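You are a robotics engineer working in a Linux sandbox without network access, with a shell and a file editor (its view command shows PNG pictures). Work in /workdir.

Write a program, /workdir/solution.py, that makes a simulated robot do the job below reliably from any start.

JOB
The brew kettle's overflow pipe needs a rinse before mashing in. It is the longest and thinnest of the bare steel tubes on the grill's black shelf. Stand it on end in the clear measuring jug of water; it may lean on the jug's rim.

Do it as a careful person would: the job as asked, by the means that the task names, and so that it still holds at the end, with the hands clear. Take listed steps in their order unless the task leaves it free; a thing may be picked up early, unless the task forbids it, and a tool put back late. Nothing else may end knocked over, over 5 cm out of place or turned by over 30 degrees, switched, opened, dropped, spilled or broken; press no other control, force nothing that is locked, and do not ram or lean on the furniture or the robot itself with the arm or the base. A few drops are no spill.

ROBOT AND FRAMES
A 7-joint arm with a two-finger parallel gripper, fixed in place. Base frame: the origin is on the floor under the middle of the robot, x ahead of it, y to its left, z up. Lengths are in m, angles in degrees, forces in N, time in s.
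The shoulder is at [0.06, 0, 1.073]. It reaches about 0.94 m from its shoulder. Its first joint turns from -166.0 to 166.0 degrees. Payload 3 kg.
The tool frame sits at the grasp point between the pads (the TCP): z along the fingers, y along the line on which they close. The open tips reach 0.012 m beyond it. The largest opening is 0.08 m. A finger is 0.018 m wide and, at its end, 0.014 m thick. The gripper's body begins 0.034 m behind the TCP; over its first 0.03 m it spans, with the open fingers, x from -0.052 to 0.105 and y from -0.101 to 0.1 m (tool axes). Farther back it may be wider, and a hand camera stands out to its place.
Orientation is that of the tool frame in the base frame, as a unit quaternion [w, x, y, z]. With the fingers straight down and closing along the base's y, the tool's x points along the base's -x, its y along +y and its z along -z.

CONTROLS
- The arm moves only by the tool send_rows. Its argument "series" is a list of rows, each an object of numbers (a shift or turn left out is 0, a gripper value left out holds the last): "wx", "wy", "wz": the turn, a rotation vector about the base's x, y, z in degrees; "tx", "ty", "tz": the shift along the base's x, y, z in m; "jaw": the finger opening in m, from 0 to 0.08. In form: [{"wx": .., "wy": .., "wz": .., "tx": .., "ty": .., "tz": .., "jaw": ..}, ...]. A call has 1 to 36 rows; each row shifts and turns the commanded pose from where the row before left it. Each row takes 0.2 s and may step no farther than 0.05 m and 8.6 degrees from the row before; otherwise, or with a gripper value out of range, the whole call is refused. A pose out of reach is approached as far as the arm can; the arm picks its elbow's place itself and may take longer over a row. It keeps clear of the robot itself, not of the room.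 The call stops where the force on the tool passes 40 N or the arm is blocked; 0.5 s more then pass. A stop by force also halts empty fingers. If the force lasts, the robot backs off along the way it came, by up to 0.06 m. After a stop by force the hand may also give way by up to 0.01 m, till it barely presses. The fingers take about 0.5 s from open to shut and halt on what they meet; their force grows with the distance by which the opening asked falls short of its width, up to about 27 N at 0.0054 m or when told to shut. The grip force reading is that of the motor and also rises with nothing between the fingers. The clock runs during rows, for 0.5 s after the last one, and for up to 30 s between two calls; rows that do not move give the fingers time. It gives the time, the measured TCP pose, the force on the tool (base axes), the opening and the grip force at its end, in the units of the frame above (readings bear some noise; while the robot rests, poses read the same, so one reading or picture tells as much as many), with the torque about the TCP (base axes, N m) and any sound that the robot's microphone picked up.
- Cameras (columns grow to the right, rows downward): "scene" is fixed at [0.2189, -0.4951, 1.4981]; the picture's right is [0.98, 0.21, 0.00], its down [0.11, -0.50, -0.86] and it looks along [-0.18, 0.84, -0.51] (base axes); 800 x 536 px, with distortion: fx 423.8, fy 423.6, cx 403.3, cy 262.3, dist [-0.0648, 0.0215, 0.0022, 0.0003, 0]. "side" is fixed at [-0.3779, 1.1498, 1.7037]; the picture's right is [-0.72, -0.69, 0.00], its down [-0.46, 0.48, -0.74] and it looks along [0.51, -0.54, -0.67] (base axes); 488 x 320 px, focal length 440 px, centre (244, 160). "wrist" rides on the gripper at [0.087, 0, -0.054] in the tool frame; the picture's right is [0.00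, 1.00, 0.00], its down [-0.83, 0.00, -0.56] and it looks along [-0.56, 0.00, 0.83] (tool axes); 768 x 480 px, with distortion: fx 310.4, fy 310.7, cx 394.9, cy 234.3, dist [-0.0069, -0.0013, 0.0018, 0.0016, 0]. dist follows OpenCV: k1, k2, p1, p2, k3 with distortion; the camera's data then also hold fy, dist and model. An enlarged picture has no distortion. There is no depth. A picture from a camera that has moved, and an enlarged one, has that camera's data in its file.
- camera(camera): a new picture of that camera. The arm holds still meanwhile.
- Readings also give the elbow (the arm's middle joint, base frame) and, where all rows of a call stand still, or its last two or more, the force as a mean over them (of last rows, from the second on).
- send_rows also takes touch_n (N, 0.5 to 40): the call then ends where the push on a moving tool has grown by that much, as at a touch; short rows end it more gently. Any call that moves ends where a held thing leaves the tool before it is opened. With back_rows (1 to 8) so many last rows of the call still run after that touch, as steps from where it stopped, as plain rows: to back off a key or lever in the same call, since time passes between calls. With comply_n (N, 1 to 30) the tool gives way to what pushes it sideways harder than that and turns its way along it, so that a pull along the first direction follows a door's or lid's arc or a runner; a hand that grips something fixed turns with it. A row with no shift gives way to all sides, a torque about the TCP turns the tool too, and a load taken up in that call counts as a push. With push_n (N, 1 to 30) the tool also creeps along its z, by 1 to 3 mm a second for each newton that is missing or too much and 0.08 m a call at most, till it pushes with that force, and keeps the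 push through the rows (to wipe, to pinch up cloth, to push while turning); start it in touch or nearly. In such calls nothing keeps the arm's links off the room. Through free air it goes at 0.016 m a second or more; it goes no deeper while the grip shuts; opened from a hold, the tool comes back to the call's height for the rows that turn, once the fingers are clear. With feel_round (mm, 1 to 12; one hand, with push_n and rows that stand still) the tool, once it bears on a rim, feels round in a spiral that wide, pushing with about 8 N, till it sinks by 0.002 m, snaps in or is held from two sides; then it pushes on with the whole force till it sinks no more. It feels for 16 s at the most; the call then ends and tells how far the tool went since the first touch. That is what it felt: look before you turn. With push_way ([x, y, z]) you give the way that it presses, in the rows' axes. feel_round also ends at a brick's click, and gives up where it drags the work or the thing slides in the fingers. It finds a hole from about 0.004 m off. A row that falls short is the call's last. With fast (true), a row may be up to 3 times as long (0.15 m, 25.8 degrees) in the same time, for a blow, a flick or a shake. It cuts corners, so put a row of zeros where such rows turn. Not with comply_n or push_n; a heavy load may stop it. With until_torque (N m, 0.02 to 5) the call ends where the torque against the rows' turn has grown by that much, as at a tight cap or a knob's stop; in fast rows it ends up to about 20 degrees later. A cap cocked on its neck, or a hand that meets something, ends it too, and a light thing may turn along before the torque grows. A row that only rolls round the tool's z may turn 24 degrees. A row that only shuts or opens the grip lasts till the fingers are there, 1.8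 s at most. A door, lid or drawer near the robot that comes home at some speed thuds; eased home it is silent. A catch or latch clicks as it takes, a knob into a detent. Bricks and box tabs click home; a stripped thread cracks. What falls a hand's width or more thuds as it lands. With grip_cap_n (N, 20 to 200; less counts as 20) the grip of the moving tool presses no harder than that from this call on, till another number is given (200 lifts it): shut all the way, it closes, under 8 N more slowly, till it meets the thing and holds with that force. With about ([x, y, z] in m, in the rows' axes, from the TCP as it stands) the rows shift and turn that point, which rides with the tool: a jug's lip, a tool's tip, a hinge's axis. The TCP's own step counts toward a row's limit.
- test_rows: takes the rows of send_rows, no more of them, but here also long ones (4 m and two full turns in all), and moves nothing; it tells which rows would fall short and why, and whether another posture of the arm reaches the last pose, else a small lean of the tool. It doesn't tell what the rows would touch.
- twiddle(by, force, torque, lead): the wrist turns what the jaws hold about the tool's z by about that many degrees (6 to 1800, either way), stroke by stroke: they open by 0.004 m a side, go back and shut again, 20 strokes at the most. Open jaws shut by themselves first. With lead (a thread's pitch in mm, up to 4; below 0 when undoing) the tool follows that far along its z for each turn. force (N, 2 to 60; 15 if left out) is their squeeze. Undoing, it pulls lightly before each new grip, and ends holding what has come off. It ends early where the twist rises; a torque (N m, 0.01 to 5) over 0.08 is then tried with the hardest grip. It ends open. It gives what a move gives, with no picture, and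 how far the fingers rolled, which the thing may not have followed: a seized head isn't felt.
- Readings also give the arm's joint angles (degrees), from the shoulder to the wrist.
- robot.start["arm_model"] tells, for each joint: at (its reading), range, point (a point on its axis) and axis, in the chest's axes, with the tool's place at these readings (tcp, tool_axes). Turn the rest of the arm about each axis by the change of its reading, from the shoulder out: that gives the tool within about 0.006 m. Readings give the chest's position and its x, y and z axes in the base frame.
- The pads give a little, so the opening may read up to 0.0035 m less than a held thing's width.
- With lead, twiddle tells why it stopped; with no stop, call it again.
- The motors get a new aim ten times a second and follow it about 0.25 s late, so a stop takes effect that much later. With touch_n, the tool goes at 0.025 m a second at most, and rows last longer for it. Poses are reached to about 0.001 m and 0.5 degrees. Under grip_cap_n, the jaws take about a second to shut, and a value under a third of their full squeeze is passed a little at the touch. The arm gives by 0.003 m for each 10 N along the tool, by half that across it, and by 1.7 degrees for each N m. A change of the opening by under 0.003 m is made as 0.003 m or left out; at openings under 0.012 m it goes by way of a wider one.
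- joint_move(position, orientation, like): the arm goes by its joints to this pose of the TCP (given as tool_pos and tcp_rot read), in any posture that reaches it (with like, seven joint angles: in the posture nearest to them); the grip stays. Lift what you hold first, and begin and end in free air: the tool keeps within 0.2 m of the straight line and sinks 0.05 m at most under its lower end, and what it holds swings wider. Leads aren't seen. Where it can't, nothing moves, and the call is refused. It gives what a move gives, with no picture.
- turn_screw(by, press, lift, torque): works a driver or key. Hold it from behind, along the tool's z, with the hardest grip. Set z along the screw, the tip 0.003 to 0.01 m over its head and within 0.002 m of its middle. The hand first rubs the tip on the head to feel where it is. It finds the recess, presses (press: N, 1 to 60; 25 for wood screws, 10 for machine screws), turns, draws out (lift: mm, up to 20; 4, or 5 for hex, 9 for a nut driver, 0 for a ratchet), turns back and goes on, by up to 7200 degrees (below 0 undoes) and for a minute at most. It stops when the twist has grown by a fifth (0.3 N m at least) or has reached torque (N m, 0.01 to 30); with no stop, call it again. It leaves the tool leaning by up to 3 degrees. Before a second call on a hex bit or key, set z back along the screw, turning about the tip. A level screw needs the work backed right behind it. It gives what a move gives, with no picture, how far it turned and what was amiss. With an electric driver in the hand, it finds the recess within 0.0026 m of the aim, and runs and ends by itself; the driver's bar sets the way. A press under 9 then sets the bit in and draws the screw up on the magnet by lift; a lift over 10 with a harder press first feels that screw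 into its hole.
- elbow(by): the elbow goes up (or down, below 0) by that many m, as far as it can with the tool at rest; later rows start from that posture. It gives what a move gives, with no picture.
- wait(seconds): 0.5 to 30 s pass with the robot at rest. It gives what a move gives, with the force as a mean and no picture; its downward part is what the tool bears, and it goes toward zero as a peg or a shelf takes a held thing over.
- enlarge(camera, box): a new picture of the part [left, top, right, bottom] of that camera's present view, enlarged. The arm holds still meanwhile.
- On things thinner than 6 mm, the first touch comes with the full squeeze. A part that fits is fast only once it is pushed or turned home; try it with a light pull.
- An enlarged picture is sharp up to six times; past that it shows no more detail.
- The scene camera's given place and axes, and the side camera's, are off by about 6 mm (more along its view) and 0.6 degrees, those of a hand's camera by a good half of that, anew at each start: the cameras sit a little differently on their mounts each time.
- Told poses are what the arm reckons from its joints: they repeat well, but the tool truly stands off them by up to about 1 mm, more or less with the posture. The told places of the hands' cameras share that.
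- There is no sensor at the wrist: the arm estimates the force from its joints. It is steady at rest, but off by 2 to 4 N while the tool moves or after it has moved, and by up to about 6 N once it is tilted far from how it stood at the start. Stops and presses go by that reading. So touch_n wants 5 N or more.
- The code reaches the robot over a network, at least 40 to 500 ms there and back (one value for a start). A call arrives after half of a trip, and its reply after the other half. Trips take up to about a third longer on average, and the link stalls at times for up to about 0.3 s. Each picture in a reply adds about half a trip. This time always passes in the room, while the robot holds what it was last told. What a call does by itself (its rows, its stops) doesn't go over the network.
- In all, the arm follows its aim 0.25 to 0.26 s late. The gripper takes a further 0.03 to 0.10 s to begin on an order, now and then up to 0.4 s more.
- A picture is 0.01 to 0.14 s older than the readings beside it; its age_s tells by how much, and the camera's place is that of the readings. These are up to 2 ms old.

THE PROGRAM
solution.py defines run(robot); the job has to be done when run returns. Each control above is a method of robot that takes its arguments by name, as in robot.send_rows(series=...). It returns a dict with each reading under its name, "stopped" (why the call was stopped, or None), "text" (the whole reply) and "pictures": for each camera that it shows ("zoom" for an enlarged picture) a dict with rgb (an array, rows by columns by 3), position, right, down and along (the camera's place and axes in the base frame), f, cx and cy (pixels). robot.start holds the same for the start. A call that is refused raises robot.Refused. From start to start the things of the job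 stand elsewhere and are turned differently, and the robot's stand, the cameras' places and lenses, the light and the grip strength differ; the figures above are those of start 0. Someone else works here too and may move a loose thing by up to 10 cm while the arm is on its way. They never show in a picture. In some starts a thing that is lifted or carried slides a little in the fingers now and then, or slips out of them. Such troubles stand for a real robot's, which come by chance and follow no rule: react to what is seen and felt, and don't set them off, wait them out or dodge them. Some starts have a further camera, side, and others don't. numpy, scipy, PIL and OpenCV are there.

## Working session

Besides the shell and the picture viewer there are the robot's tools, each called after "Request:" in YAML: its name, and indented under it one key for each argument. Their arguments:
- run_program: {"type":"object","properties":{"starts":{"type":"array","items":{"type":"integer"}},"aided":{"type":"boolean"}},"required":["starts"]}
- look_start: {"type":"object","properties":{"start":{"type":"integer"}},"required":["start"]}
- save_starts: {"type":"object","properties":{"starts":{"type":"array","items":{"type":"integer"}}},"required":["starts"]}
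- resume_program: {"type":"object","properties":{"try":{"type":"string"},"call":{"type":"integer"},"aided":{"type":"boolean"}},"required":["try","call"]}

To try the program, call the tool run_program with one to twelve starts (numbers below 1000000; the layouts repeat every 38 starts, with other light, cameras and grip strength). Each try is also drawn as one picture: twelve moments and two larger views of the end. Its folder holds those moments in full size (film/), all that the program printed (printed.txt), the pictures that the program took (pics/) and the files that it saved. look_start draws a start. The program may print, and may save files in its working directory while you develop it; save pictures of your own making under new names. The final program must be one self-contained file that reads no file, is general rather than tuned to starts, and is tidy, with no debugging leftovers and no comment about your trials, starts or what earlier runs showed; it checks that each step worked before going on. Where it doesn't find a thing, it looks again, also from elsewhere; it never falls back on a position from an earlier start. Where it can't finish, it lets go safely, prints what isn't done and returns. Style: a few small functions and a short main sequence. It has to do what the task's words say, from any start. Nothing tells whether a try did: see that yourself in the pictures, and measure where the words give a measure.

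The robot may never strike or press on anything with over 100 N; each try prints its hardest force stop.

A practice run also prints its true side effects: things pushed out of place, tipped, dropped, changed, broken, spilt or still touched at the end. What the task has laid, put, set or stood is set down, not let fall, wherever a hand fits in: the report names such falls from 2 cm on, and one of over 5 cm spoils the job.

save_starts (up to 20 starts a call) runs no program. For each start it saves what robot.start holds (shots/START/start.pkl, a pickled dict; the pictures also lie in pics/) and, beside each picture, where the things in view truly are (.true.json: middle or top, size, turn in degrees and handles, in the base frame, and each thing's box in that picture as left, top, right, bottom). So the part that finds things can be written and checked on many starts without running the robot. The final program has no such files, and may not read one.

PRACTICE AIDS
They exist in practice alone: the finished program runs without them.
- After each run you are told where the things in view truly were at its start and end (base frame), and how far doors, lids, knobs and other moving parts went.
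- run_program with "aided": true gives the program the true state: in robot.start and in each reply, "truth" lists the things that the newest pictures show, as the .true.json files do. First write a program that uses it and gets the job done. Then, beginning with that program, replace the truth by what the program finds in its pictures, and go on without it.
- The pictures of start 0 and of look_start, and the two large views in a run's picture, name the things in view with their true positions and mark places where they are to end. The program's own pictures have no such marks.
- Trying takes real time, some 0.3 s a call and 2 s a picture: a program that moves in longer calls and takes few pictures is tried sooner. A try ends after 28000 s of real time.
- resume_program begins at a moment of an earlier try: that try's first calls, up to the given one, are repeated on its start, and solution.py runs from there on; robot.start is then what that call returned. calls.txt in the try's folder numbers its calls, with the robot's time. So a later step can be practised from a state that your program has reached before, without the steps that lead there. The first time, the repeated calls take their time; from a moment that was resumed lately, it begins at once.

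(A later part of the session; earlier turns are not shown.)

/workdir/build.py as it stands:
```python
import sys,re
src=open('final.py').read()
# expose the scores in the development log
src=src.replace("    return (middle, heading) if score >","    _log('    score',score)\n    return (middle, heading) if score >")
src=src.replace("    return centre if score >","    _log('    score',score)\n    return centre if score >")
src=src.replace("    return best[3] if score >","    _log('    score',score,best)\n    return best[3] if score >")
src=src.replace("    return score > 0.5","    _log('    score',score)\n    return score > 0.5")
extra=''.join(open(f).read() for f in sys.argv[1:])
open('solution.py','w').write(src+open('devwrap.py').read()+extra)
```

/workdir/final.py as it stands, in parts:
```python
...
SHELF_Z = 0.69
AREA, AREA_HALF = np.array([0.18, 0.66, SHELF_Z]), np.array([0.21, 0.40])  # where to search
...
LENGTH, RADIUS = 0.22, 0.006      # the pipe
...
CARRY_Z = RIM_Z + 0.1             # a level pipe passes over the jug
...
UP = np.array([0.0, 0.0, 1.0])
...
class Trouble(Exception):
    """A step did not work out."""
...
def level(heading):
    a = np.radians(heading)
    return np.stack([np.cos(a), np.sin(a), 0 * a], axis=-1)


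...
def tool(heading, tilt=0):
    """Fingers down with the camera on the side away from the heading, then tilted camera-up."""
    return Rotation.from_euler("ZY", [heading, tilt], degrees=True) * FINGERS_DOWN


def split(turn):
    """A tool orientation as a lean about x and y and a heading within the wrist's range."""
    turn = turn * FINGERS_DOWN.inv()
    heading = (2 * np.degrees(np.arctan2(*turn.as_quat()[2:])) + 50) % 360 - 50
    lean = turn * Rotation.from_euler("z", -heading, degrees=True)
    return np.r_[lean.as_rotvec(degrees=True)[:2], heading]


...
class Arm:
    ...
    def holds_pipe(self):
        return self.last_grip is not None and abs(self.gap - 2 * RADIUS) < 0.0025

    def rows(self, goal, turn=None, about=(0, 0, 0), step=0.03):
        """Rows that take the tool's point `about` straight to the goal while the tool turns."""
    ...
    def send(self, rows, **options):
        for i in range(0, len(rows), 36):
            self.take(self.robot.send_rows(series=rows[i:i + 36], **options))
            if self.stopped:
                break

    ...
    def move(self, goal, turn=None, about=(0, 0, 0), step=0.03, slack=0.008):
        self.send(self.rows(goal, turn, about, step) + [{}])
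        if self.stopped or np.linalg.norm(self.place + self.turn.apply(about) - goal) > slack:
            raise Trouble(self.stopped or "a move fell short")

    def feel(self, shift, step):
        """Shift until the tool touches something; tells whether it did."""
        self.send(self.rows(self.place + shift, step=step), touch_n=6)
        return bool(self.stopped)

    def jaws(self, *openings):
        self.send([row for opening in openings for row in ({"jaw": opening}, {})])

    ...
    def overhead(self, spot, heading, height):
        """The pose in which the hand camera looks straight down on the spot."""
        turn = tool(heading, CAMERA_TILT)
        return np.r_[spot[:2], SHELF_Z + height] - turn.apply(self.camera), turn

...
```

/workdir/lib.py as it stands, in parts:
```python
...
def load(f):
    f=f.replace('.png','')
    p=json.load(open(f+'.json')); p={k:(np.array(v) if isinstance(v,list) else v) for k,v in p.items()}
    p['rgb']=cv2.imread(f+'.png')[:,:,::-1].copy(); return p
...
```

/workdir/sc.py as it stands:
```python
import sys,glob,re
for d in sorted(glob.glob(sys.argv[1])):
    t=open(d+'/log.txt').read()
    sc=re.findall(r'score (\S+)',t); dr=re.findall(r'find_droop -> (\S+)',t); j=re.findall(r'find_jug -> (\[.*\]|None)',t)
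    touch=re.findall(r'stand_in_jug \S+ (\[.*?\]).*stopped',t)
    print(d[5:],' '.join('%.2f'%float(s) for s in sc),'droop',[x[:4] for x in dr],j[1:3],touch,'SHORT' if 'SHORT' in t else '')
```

Request:
run_program:
  starts: [17,47,48,23,80,3,105,107]
  aided: true

```text
start 17: the program ran to its end; ended at 122 s after 38 calls; force stops 0; side effects: none; picture: runs/024_start17/film.png
truly, at the start (base frame, m): overflow pipe middle [0.154, 0.638, 0.696], turned 74.0 degrees; measuring jug middle [0.245, 0.78, 0.762], turned 0.0 degrees; spray bottle trigger middle [0.343, 0.381, 0.915], turned to -0.0 degrees (shut 0.0, open 20.0); spray bottle middle [0.338, 0.345, 0.825], turned -98.0 degrees
truly, at the end (base frame, m): overflow pipe middle [0.225, 0.744, 0.799], turned -50.0 degrees; measuring jug middle [0.245, 0.78, 0.762], turned 0.0 degrees; pipe collar middle [0.094, 0.712, 0.699], turned -112.0 degrees; overflow inlet middle [0.133, 0.665, 0.703], turned -108.0 degrees; paper wad middle [0.261, 0.902, 0.715], turned -70.0 degrees; pipe nut middle [0.082, 0.752, 0.694], turned -90.0 degrees; bagged spring middle [0.158, 0.548, 0.701], turned -173.0 degrees; brew sheet middle [0.139, 1.001, 0.69], its own corners [[-0.007, 1.099, 0.683], [0.008, 0.884, 0.684], [0.286, 0.903, 0.69], [0.27, 1.118, 0.69]], 100% lying open; tablet middle [0.106, 1.045, 0.695], turned -92.0 degrees; mash plate middle [0.169, 0.494, 0.696], turned -90.0 degrees; spray bottle trigger middle [0.343, 0.381, 0.915], turned to -0.0 degrees (shut 0.0, open 20.0)
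truly, parts that move: spray bottle trigger turns from 0 (shut) to 20 (open) degrees: -0 at the start, -0 to -0 on the way, -0 at the end; tablet button slides from 0 (shut) to 1 (open) mm: -0 at the start, -0 to -0 on the way, -0 at the end; rear lid clip turns from 0 (shut) to 148 (open) degrees: -0 at the start, -0 to -0 on the way, -0 at the end; right lid clip turns from 0 (shut) to 148 (open) degrees: -0 at the start, -0 to -0 on the way, -0 at the end
Done: the pipe stands in the jug.

start 47: the program ran to its end; ended at 120 s after 38 calls; force stops 0; side effects: none; picture: runs/024_start47/film.png
truly, at the start (base frame, m): overflow pipe middle [0.154, 0.588, 0.696], turned 74.0 degrees; measuring jug middle [0.293, 0.714, 0.762], turned -176.0 degrees; spray bottle trigger middle [0.343, 0.331, 0.915], turned to -0.0 degrees (shut 0.0, open 20.0)
truly, at the end (base frame, m): overflow pipe middle [0.312, 0.678, 0.799], turned -51.0 degrees; measuring jug middle [0.293, 0.714, 0.762], turned -176.0 degrees; paper wad middle [0.261, 0.852, 0.715], turned -70.0 degrees; overflow inlet middle [0.133, 0.615, 0.703], turned -108.0 degrees; pipe collar middle [0.093, 0.662, 0.699], turned -112.0 degrees; pipe nut middle [0.082, 0.702, 0.694], turned -90.0 degrees; spray bottle trigger middle [0.343, 0.331, 0.915], turned to -0.0 degrees (shut 0.0, open 20.0); bagged spring middle [0.158, 0.498, 0.701], turned -173.0 degrees; brew sheet middle [0.139, 0.951, 0.69], its own corners [[-0.007, 1.049, 0.683], [0.008, 0.834, 0.684], [0.286, 0.853, 0.69], [0.27, 1.068, 0.69]], 100% lying open; mash plate middle [0.169, 0.444, 0.696], turned -90.0 degrees
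truly, parts that move: spray bottle trigger turns from 0 (shut) to 20 (open) degrees: -0 at the start, -0 to -0 on the way, -0 at the end; tablet button slides from 0 (shut) to 1 (open) mm: -0 at the start, -0 to -0 on the way, -0 at the end; rear lid clip turns from 0 (shut) to 148 (open) degrees: -0 at the start, -0 to -0 on the way, -0 at the end; right lid clip turns from 0 (shut) to 148 (open) degrees: -0 at the start, -0 to -0 on the way, -0 at the end
Done: the pipe stands in the jug.

start 48: the program ran to its end; ended at 129 s after 38 calls; force stops 0; side effects: none; picture: runs/024_start48/film.png
truly, at the start (base frame, m): overflow pipe middle [0.104, 0.588, 0.696], turned 74.0 degrees; measuring jug middle [0.195, 0.73, 0.762], turned 0.0 degrees; grain bowl middle [-0.471, 0.501, 0.79], turned -75.0 degrees
truly, at the end (base frame, m): overflow pipe middle [0.183, 0.692, 0.8], turned -63.0 degrees; measuring jug middle [0.195, 0.73, 0.762], turned 0.0 degrees; overflow inlet middle [0.083, 0.615, 0.703], turned -108.0 degrees; pipe collar middle [0.043, 0.662, 0.699], turned -112.0 degrees; pipe nut middle [0.032, 0.702, 0.694], turned -90.0 degrees; paper wad middle [0.211, 0.852, 0.715], turned -70.0 degrees; bagged spring middle [0.108, 0.498, 0.701], turned -173.0 degrees; brew sheet middle [0.089, 0.951, 0.69], its own corners [[-0.057, 1.049, 0.683], [-0.042, 0.834, 0.684], [0.236, 0.853, 0.69], [0.22, 1.068, 0.69]], 100% lying open; tablet middle [0.056, 0.995, 0.695], turned -92.0 degrees; spray bottle trigger middle [0.293, 0.331, 0.915], turned to -0.0 degrees (shut 0.0, open 20.0); mash plate middle [0.119, 0.444, 0.696], turned -90.0 degrees
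truly, parts that move: spray bottle trigger turns from 0 (shut) to 20 (open) degrees: -0 at the start, -0 to -0 on the way, -0 at the end; tablet button slides from 0 (shut) to 1 (open) mm: -0 at the start, -0 to -0 on the way, -0 at the end; rear lid clip turns from 0 (shut) to 148 (open) degrees: -0 at the start, -0 to -0 on the way, -0 at the end; right lid clip turns from 0 (shut) to 148 (open) degrees: -0 at the start, -0 to -0 on the way, -0 at the end
Done: the pipe stands in the jug.

start 23: the program ran to its end; ended at 151 s after 45 calls; force stops 0; side effects: none; picture: runs/024_start23/film.png
truly, at the start (base frame, m): overflow pipe middle [0.154, 0.638, 0.696], turned 74.0 degrees; measuring jug middle [0.245, 0.78, 0.762], turned 0.0 degrees
truly, at the end (base frame, m): overflow pipe middle [0.225, 0.743, 0.8], turned -55.0 degrees; measuring jug middle [0.245, 0.78, 0.762], turned 0.0 degrees; overflow inlet middle [0.133, 0.665, 0.703], turned -108.0 degrees; pipe collar middle [0.093, 0.712, 0.699], turned -112.0 degrees; pipe nut middle [0.082, 0.752, 0.694], turned -90.0 degrees; paper wad middle [0.261, 0.902, 0.715], turned -70.0 degrees; bagged spring middle [0.158, 0.548, 0.701], turned -173.0 degrees; brew sheet middle [0.139, 1.001, 0.69], its own corners [[-0.007, 1.099, 0.683], [0.008, 0.884, 0.684], [0.286, 0.903, 0.69], [0.27, 1.118, 0.69]], 100% lying open; tablet middle [0.106, 1.045, 0.695], turned -92.0 degrees; mash plate middle [0.169, 0.494, 0.696], turned -90.0 degrees; spray bottle trigger middle [0.343, 0.381, 0.915], turned to -0.0 degrees (shut 0.0, open 20.0)
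truly, parts that move: spray bottle trigger turns from 0 (shut) to 20 (open) degrees: -0 at the start, -0 to -0 on the way, -0 at the end; tablet button slides from 0 (shut) to 1 (open) mm: -0 at the start, -0 to -0 on the way, -0 at the end; right lid clip turns from 0 (shut) to 148 (open) degrees: -0 at the start, -0 to -0 on the way, -0 at the end
Done: the pipe stands in the jug.

start 80: the program ran to its end; ended at 128 s after 38 calls; force stops 0; side effects: none; picture: runs/024_start80/film.png
truly, at the start (base frame, m): overflow pipe middle [0.154, 0.588, 0.696], turned 74.0 degrees; measuring jug middle [0.297, 0.735, 0.762], turned 175.0 degrees; grain bowl middle [-0.421, 0.501, 0.79], turned -75.0 degrees
truly, at the end (base frame, m): overflow pipe middle [0.309, 0.696, 0.8], turned -58.0 degrees; measuring jug middle [0.297, 0.735, 0.762], turned 175.0 degrees; paper wad middle [0.261, 0.852, 0.715], turned -70.0 degrees; overflow inlet middle [0.133, 0.615, 0.703], turned -108.0 degrees; pipe collar middle [0.094, 0.662, 0.699], turned -112.0 degrees; pipe nut middle [0.082, 0.702, 0.694], turned -90.0 degrees; bagged spring middle [0.158, 0.498, 0.701], turned -173.0 degrees; spray bottle trigger middle [0.343, 0.331, 0.915], turned to -0.0 degrees (shut 0.0, open 20.0); brew sheet middle [0.139, 0.951, 0.69], its own corners [[-0.007, 1.049, 0.683], [0.008, 0.834, 0.684], [0.286, 0.853, 0.69], [0.27, 1.068, 0.69]], 100% lying open
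truly, parts that move: spray bottle trigger turns from 0 (shut) to 20 (open) degrees: -0 at the start, -0 to -0 on the way, -0 at the end; tablet button slides from 0 (shut) to 1 (open) mm: -0 at the start, -0 to -0 on the way, -0 at the end; rear lid clip turns from 0 (shut) to 148 (open) degrees: -0 at the start, -0 to -0 on the way, -0 at the end; right lid clip turns from 0 (shut) to 148 (open) degrees: -0 at the start, -0 to -0 on the way, -0 at the end
Done: the pipe stands in the jug.

start 3: the program ran to its end; ended at 124 s after 38 calls; force stops 0; side effects: none; picture: runs/024_start3/film.png
truly, at the start (base frame, m): overflow pipe middle [0.154, 0.638, 0.696], turned 74.0 degrees; measuring jug middle [0.292, 0.785, 0.762], turned -4.0 degrees; spray bottle trigger middle [0.343, 0.381, 0.915], turned to -0.0 degrees (shut 0.0, open 20.0); spray bottle middle [0.338, 0.345, 0.825], turned -98.0 degrees; mash plate middle [0.169, 0.494, 0.696], turned -90.0 degrees; bagged spring middle [0.158, 0.548, 0.701], turned -173.0 degrees
truly, at the end (base frame, m): overflow pipe middle [0.277, 0.749, 0.799], turned -57.0 degrees; measuring jug middle [0.292, 0.785, 0.762], turned -4.0 degrees; paper wad middle [0.261, 0.902, 0.715], turned -70.0 degrees; overflow inlet middle [0.133, 0.665, 0.703], turned -107.0 degrees; pipe collar middle [0.094, 0.712, 0.699], turned -112.0 degrees; pipe nut middle [0.082, 0.752, 0.694], turned -90.0 degrees; bagged spring middle [0.158, 0.548, 0.701], turned -173.0 degrees; brew sheet middle [0.139, 1.001, 0.69], its own corners [[-0.007, 1.099, 0.683], [0.008, 0.884, 0.684], [0.286, 0.903, 0.69], [0.27, 1.118, 0.69]], 100% lying open; spray bottle trigger middle [0.343, 0.381, 0.915], turned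 to -0.0 degrees (shut 0.0, open 20.0); tablet middle [0.106, 1.045, 0.695], turned -92.0 degrees; mash plate middle [0.169, 0.494, 0.696], turned -90.0 degrees
truly, parts that move: spray bottle trigger turns from 0 (shut) to 20 (open) degrees: -0 at the start, -0 to -0 on the way, -0 at the end; tablet button slides from 0 (shut) to 1 (open) mm: -0 at the start, -0 to -0 on the way, -0 at the end; rear lid clip turns from 0 (shut) to 148 (open) degrees: -0 at the start, -0 to -0 on the way, -0 at the end; right lid clip turns from 0 (shut) to 148 (open) degrees: -0 at the start, -0 to -0 on the way, -0 at the end
Done: the pipe stands in the jug.

start 105: the program ran to its end; ended at 131 s after 38 calls; force stops 0; side effects: none; picture: runs/024_start105/film.png
truly, at the start (base frame, m): overflow pipe middle [0.154, 0.638, 0.696], turned 74.0 degrees; measuring jug middle [0.245, 0.78, 0.762], turned 0.0 degrees; grain bowl middle [-0.421, 0.551, 0.79], turned -75.0 degrees
truly, at the end (base frame, m): overflow pipe middle [0.227, 0.742, 0.8], turned -59.0 degrees; measuring jug middle [0.245, 0.78, 0.762], turned 0.0 degrees; overflow inlet middle [0.133, 0.665, 0.703], turned -108.0 degrees; pipe collar middle [0.094, 0.712, 0.699], turned -112.0 degrees; pipe nut middle [0.082, 0.752, 0.694], turned -90.0 degrees; paper wad middle [0.261, 0.902, 0.715], turned -70.0 degrees; bagged spring middle [0.158, 0.548, 0.701], turned -173.0 degrees; brew sheet middle [0.139, 1.001, 0.69], its own corners [[-0.007, 1.099, 0.683], [0.008, 0.884, 0.684], [0.286, 0.903, 0.69], [0.27, 1.118, 0.69]], 100% lying open; tablet middle [0.106, 1.045, 0.695], turned -92.0 degrees; mash plate middle [0.169, 0.494, 0.696], turned -90.0 degrees; spray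 bottle trigger middle [0.343, 0.381, 0.915], turned to -0.0 degrees (shut 0.0, open 20.0)
truly, parts that move: spray bottle trigger turns from 0 (shut) to 20 (open) degrees: -0 at the start, -0 to -0 on the way, -0 at the end; tablet button slides from 0 (shut) to 1 (open) mm: -0 at the start, -0 to -0 on the way, -0 at the end; rear lid clip turns from 0 (shut) to 148 (open) degrees: -0 at the start, -0 to -0 on the way, -0 at the end; right lid clip turns from 0 (shut) to 148 (open) degrees: -0 at the start, -0 to -0 on the way, -0 at the end
Done: the pipe stands in the jug.

start 107: the program ran to its end; ended at 129 s after 38 calls; force stops 0; side effects: none; picture: runs/024_start107/film.png
truly, at the start (base frame, m): overflow pipe middle [0.154, 0.638, 0.696], turned 74.0 degrees; measuring jug middle [0.245, 0.78, 0.762], turned 0.0 degrees; spray bottle trigger middle [0.343, 0.381, 0.915], turned to -0.0 degrees (shut 0.0, open 20.0); spray bottle middle [0.338, 0.345, 0.825], turned -98.0 degrees
truly, at the end (base frame, m): overflow pipe middle [0.23, 0.744, 0.799], turned -51.0 degrees; measuring jug middle [0.245, 0.78, 0.762], turned 0.0 degrees; overflow inlet middle [0.133, 0.665, 0.703], turned -108.0 degrees; pipe collar middle [0.094, 0.712, 0.699], turned -112.0 degrees; pipe nut middle [0.082, 0.752, 0.694], turned -90.0 degrees; paper wad middle [0.261, 0.902, 0.715], turned -70.0 degrees; bagged spring middle [0.158, 0.548, 0.701], turned -173.0 degrees; brew sheet middle [0.139, 1.001, 0.69], its own corners [[-0.007, 1.099, 0.683], [0.008, 0.884, 0.684], [0.286, 0.903, 0.69], [0.27, 1.118, 0.69]], 100% lying open; tablet middle [0.106, 1.045, 0.695], turned -92.0 degrees; mash plate middle [0.169, 0.494, 0.696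], turned -90.0 degrees; spray bottle trigger middle [0.343, 0.381, 0.915], turned to -0.0 degrees (shut 0.0, open 20.0)
truly, parts that move: spray bottle trigger turns from 0 (shut) to 20 (open) degrees: -0 at the start, -0 to -0 on the way, -0 at the end; tablet button slides from 0 (shut) to 1 (open) mm: -0 at the start, -0 to -0 on the way, -0 at the end; rear lid clip turns from 0 (shut) to 148 (open) degrees: -0 at the start, -0 to -0 on the way, -0 at the end; right lid clip turns from 0 (shut) to 148 (open) degrees: -0 at the start, -0 to -0 on the way, -0 at the end
Done: the pipe stands in the jug.
```

```bash
cd /workdir && python3 sc.py 'runs/024*'; for d in runs/024*; do echo $d; grep -E "^[0-9]+ " $d/log.txt | tail -8 | sed -n '1p;2p;6p;8p' | cut -c1-140; done
```

```text
024_start105 0.56 0.94 0.96 1.00 0.73 1.14 0.39 0.68 0.97 droop ['-0.9'] ['[0.228 0.779 0.835]', '[0.229 0.779 0.835]'] ['[0.223 0.716 0.884]'] 
024_start107 0.58 0.90 0.99 0.95 0.76 1.08 0.42 0.70 0.93 droop ['-1.6'] ['[0.23  0.778 0.835]', '[0.23  0.778 0.835]'] ['[0.225 0.715 0.88 ]'] 
024_start17 0.57 0.92 0.94 0.98 0.74 1.16 0.36 0.66 0.93 droop ['0.66'] ['[0.23  0.784 0.835]', '[0.224 0.778 0.835]'] ['[0.225 0.721 0.882]'] 
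024_start23 0.44 0.91 0.92 0.99 0.58 1.30 0.33 0.55 0.85 droop ['1.12'] ['[0.23  0.781 0.835]', '[0.227 0.779 0.835]'] ['[0.225 0.716 0.888]'] 
024_start3 0.59 0.94 0.99 0.97 0.77 1.24 0.39 0.71 0.97 droop ['-0.1'] ['[0.279 0.788 0.835]', '[0.275 0.789 0.835]'] ['[0.274 0.726 0.88 ]'] 
024_start47 0.73 0.86 0.93 0.94 0.82 1.02 0.38 0.77 0.84 droop ['-0.2'] ['[0.311 0.715 0.835]', '[0.306 0.718 0.835]'] ['[0.306 0.652 0.885]'] 
024_start48 0.78 0.97 0.97 0.98 0.78 0.95 0.46 0.72 0.85 droop ['-0.5'] ['[0.182 0.728 0.835]', '[0.184 0.73  0.835]'] ['[0.177 0.666 0.881]'] 
024_start80 0.60 1.00 1.00 1.00 0.79 1.22 0.36 0.73 0.98 droop ['-0.3'] ['[0.31  0.732 0.835]', '[0.316 0.734 0.835]'] ['[0.304 0.669 0.881]'] 
runs/024_start105
28 stand_in_jug 73.2 [0.222 0.715 0.884] 0.0115 (0.23 0.745 0.801) 162 [-89.  -0.   7.] (0.245 0.78 0.762)  
30 stand_in_jug 77.5 [0.222 0.715 0.885] 0.0506 (0.227 0.742 0.8) 161 [-89.   2.   3.] (0.245 0.78 0.762)  
35 check_result 88.5 [0.186 0.779 1.028] 0.0506 (0.227 0.742 0.8) 161 [-94.  36. 212.] (0.245 0.78 0.762)  
38  130.7 [0.186 0.779 1.028] 0.0506 (0.227 0.742 0.8) 161 [-95.  36. 212.] (0.245 0.78 0.762)  
runs/024_start107
28 stand_in_jug 72.3 [0.225 0.715 0.882] 0.0112 (0.234 0.745 0.801) 161 [-86.   0.   7.] (0.245 0.78 0.762)  
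30 stand_in_jug 75.8 [0.225 0.715 0.882] 0.0504 (0.23 0.744 0.799) 159 [-88.  -0.   3.] (0.245 0.78 0.762)  
35 check_result 86.5 [0.187 0.778 1.028] 0.0504 (0.23 0.744 0.799) 159 [-92.  33. 214.] (0.245 0.78 0.762)  
38  128.6 [0.187 0.778 1.028] 0.0504 (0.23 0.744 0.799) 159 [-92.  33. 214.] (0.245 0.78 0.762)  
runs/024_start17
28 stand_in_jug 66.8 [0.225 0.72  0.884] 0.0114 (0.23 0.749 0.802) 162 [-87.  -0.   7.] (0.245 0.78 0.762)  
30 stand_in_jug 70.5 [0.225 0.719 0.884] 0.0504 (0.225 0.744 0.799) 159 [-88.   3.   0.] (0.245 0.78 0.762)  
35 check_result 80.2 [0.189 0.784 1.028] 0.0504 (0.225 0.744 0.799) 159 [-97.  40. 210.] (0.245 0.78 0.762)  
38  121.8 [0.189 0.784 1.028] 0.0504 (0.225 0.744 0.799) 159 [-98.  40. 210.] (0.245 0.78 0.762)  
runs/024_start23
35 stand_in_jug 93.4 [0.224 0.715 0.889] 0.0112 (0.229 0.745 0.802) 162 [-92.   0.   6.] (0.245 0.78 0.762)  
37 stand_in_jug 97.0 [0.224 0.715 0.889] 0.0502 (0.225 0.743 0.8) 161 [-93.   1.   2.] (0.245 0.78 0.762)  
42 check_result 108.2 [0.189 0.781 1.028] 0.0502 (0.225 0.743 0.8) 161 [-96.  37. 209.] (0.245 0.78 0.762)  
45  150.8 [0.188 0.781 1.028] 0.0502 (0.225 0.743 0.8) 161 [-97.  37. 210.] (0.245 0.78 0.762)  
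runs/024_start3
28 stand_in_jug 68.3 [0.274 0.724 0.881] 0.0116 (0.281 0.753 0.801) 162 [-85.   0.   7.] (0.292 0.785 0.762)  
30 stand_in_jug 72.2 [0.274 0.724 0.881] 0.0496 (0.277 0.749 0.799) 159 [-85.   3.   2.] (0.292 0.785 0.762)  
35 check_result 82.5 [0.237 0.786 1.027] 0.0496 (0.277 0.749 0.799) 159 [-93.  36. 212.] (0.292 0.785 0.762)  
38  124.2 [0.237 0.786 1.027] 0.0496 (0.277 0.749 0.799) 159 [-94.  37. 212.] (0.292 0.785 0.762)  
runs/024_start47
28 stand_in_jug 65.5 [0.305 0.651 0.886] 0.0115 (0.312 0.681 0.802) 162 [-90.   0.   7.] (0.293 0.714 0.762)  
30 stand_in_jug 69.0 [0.305 0.651 0.886] 0.0504 (0.312 0.678 0.799) 160 [-92.   4.   5.] (0.293 0.714 0.762)  
35 check_result 78.5 [0.269 0.715 1.027] 0.0504 (0.312 0.678 0.799) 160 [-93.  36. 213.] (0.293 0.714 0.762)  
38  119.9 [0.269 0.715 1.028] 0.0504 (0.312 0.678 0.799) 160 [-93.  36. 213.] (0.293 0.714 0.762)  
runs/024_start48
28 stand_in_jug 72.4 [0.176 0.665 0.883] 0.0115 (0.183 0.693 0.802) 161 [-86.   1.   6.] (0.195 0.73 0.762)  
30 stand_in_jug 76.6 [0.176 0.665 0.883] 0.0505 (0.183 0.692 0.8) 161 [-87.   3.   5.] (0.195 0.73 0.762)  
35 check_result 87.1 [0.14  0.728 1.028] 0.0505 (0.183 0.692 0.8) 161 [-91.  34. 213.] (0.195 0.73 0.762)  
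38  129.3 [0.14  0.728 1.028] 0.0505 (0.183 0.692 0.8) 161 [-91.  35. 214.] (0.195 0.73 0.762)  
runs/024_start80
28 stand_in_jug 72.1 [0.304 0.669 0.883] 0.0112 (0.311 0.698 0.802) 162 [-87.   0.   6.] (0.297 0.735 0.762)  
30 stand_in_jug 75.5 [0.304 0.669 0.883] 0.0502 (0.309 0.696 0.8) 160 [-88.   2.   3.] (0.297 0.735 0.762)  
35 check_result 86.0 [0.267 0.731 1.028] 0.0502 (0.309 0.696 0.8) 160 [-93.  35. 212.] (0.297 0.735 0.762)  
38  128.1 [0.267 0.731 1.028] 0.0502 (0.309 0.696 0.8) 160 [-93.  36. 212.] (0.297 0.735 0.762)  
```

```bash
cd /workdir && cat > mkx.py <<'E'
import sys,pickle,json,numpy as np
# usage: mkx.py start:scenario ...
m={}
for a in sys.argv[1:]:
    n,sc=a.split(':'); s=pickle.load(open(f'shots/{n}/start.pkl','rb'))
    m[round(float(s['pictures']['scene']['f']),2)]=sc
open('x_sc.py','w').write('\n_SC=%r\n'%m+open('x_body.py').read())
print(m)
E
cat > x_body.py <<'E'
_S={'n':0}
def _once(key):
    if key in _S: return False
    _S[key]=1; return True
_run0=_run
def _run(robot):
    _S['sc']=_SC[round(float(robot.start['pictures']['scene']['f']),2)].split(','); print('scenario',_S['sc']); _run0(robot)
def _num(i): return float(_S['sc'][i])
_pick_up=pick_up
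def pick_up(arm,attempt):
    _pick_up(arm,attempt); k=_S['sc'][0]
    if k=='droplow' and _once('a'):
        arm.move(np.r_[arm.place[:2],SHELF_Z+_num(1)]); arm.jaws(0.016); arm.jaws(0); raise Trouble('test drop')
    if k=='dropturn' and _once('a'):
        r=arm.rows(*arm.overhead(AREA,180,0.43)); arm.send(r[:int(len(r)*_num(1))]+[{'jaw':0.016},{},{},{'jaw':0}]); raise Trouble('test drop')
    if k=='place' and _once('a'):
        mid=np.array([_num(1),_num(2),SHELF_Z+RADIUS]); h=_num(3); p=mid-0.087*level(h)
        arm.move(np.r_[p[:2],CARRY_Z],tool(h)); arm.move(p+0.04*UP); arm.feel(-0.04*UP,0.002); arm.jaws(0.02,0.03); raise Trouble('test place')
_locate_jug=locate_jug
def locate_jug(arm,heading):
    j=_locate_jug(arm,heading)
    if _S['sc'][0]=='jug' and arm.holds_pipe() and _once('a'): j=j+[_num(1),_num(2),0]
    return j
_locate_pipe=locate_pipe
def locate_pipe(arm):
    m,h=_locate_pipe(arm)
    if _S['sc'][0]=='pipe' and _once('a'): m=m+[_num(1),_num(2),0]
    return m,h
_find_droop=find_droop
def find_droop(*a):
    d=_find_droop(*a)
    return None if _S['sc'][0]=='layback' and _once('a') else d
_hang_over=hang_over
def hang_over(arm,foot,down,droop):
    t=_hang_over(arm,foot,down,droop)
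    if _S['sc'][0]=='dropin' and droop!=0 and _once('a'):
        arm.move(arm.place-_num(1)*UP); arm.jaws(0.016); arm.jaws(0); raise Trouble('test drop')
    return t
_come_down=come_down
def come_down(arm,place,turn):
    if _S['sc'][0]=='tilt' and _once('a'):
        t=_num(1); turn=turn*Rotation.from_euler('y',t,degrees=True); place=place-0.006*turn.apply(UP)*[1,1,0]
    _come_down(arm,place,turn)
E
python3 mkx.py 4:droplow,0.05 5:droplow,0.15 7:dropturn,0.0 8:dropturn,0.6 10:jug,0.0,-0.09 11:jug,-0.06,0.0 12:jug,0.0,0.03 14:pipe,-0.03,0.03 15:layback 16:dropin,0.1 18:tilt,22 19:place,0.14,0.64,20 && python3 build.py x_sc.py
```

```text
{287.9: 'dropturn,0.0', 383.8: 'droplow,0.15', 342.1: 'dropturn,0.6', 431.1: 'jug,0.0,-0.09', 342.8: 'jug,-0.06,0.0', 354.7: 'jug,0.0,0.03', 439.4: 'pipe,-0.03,0.03', 397.0: 'layback', 353.5: 'dropin,0.1', 395.8: 'tilt,22', 367.9: 'place,0.14,0.64,20'}
```

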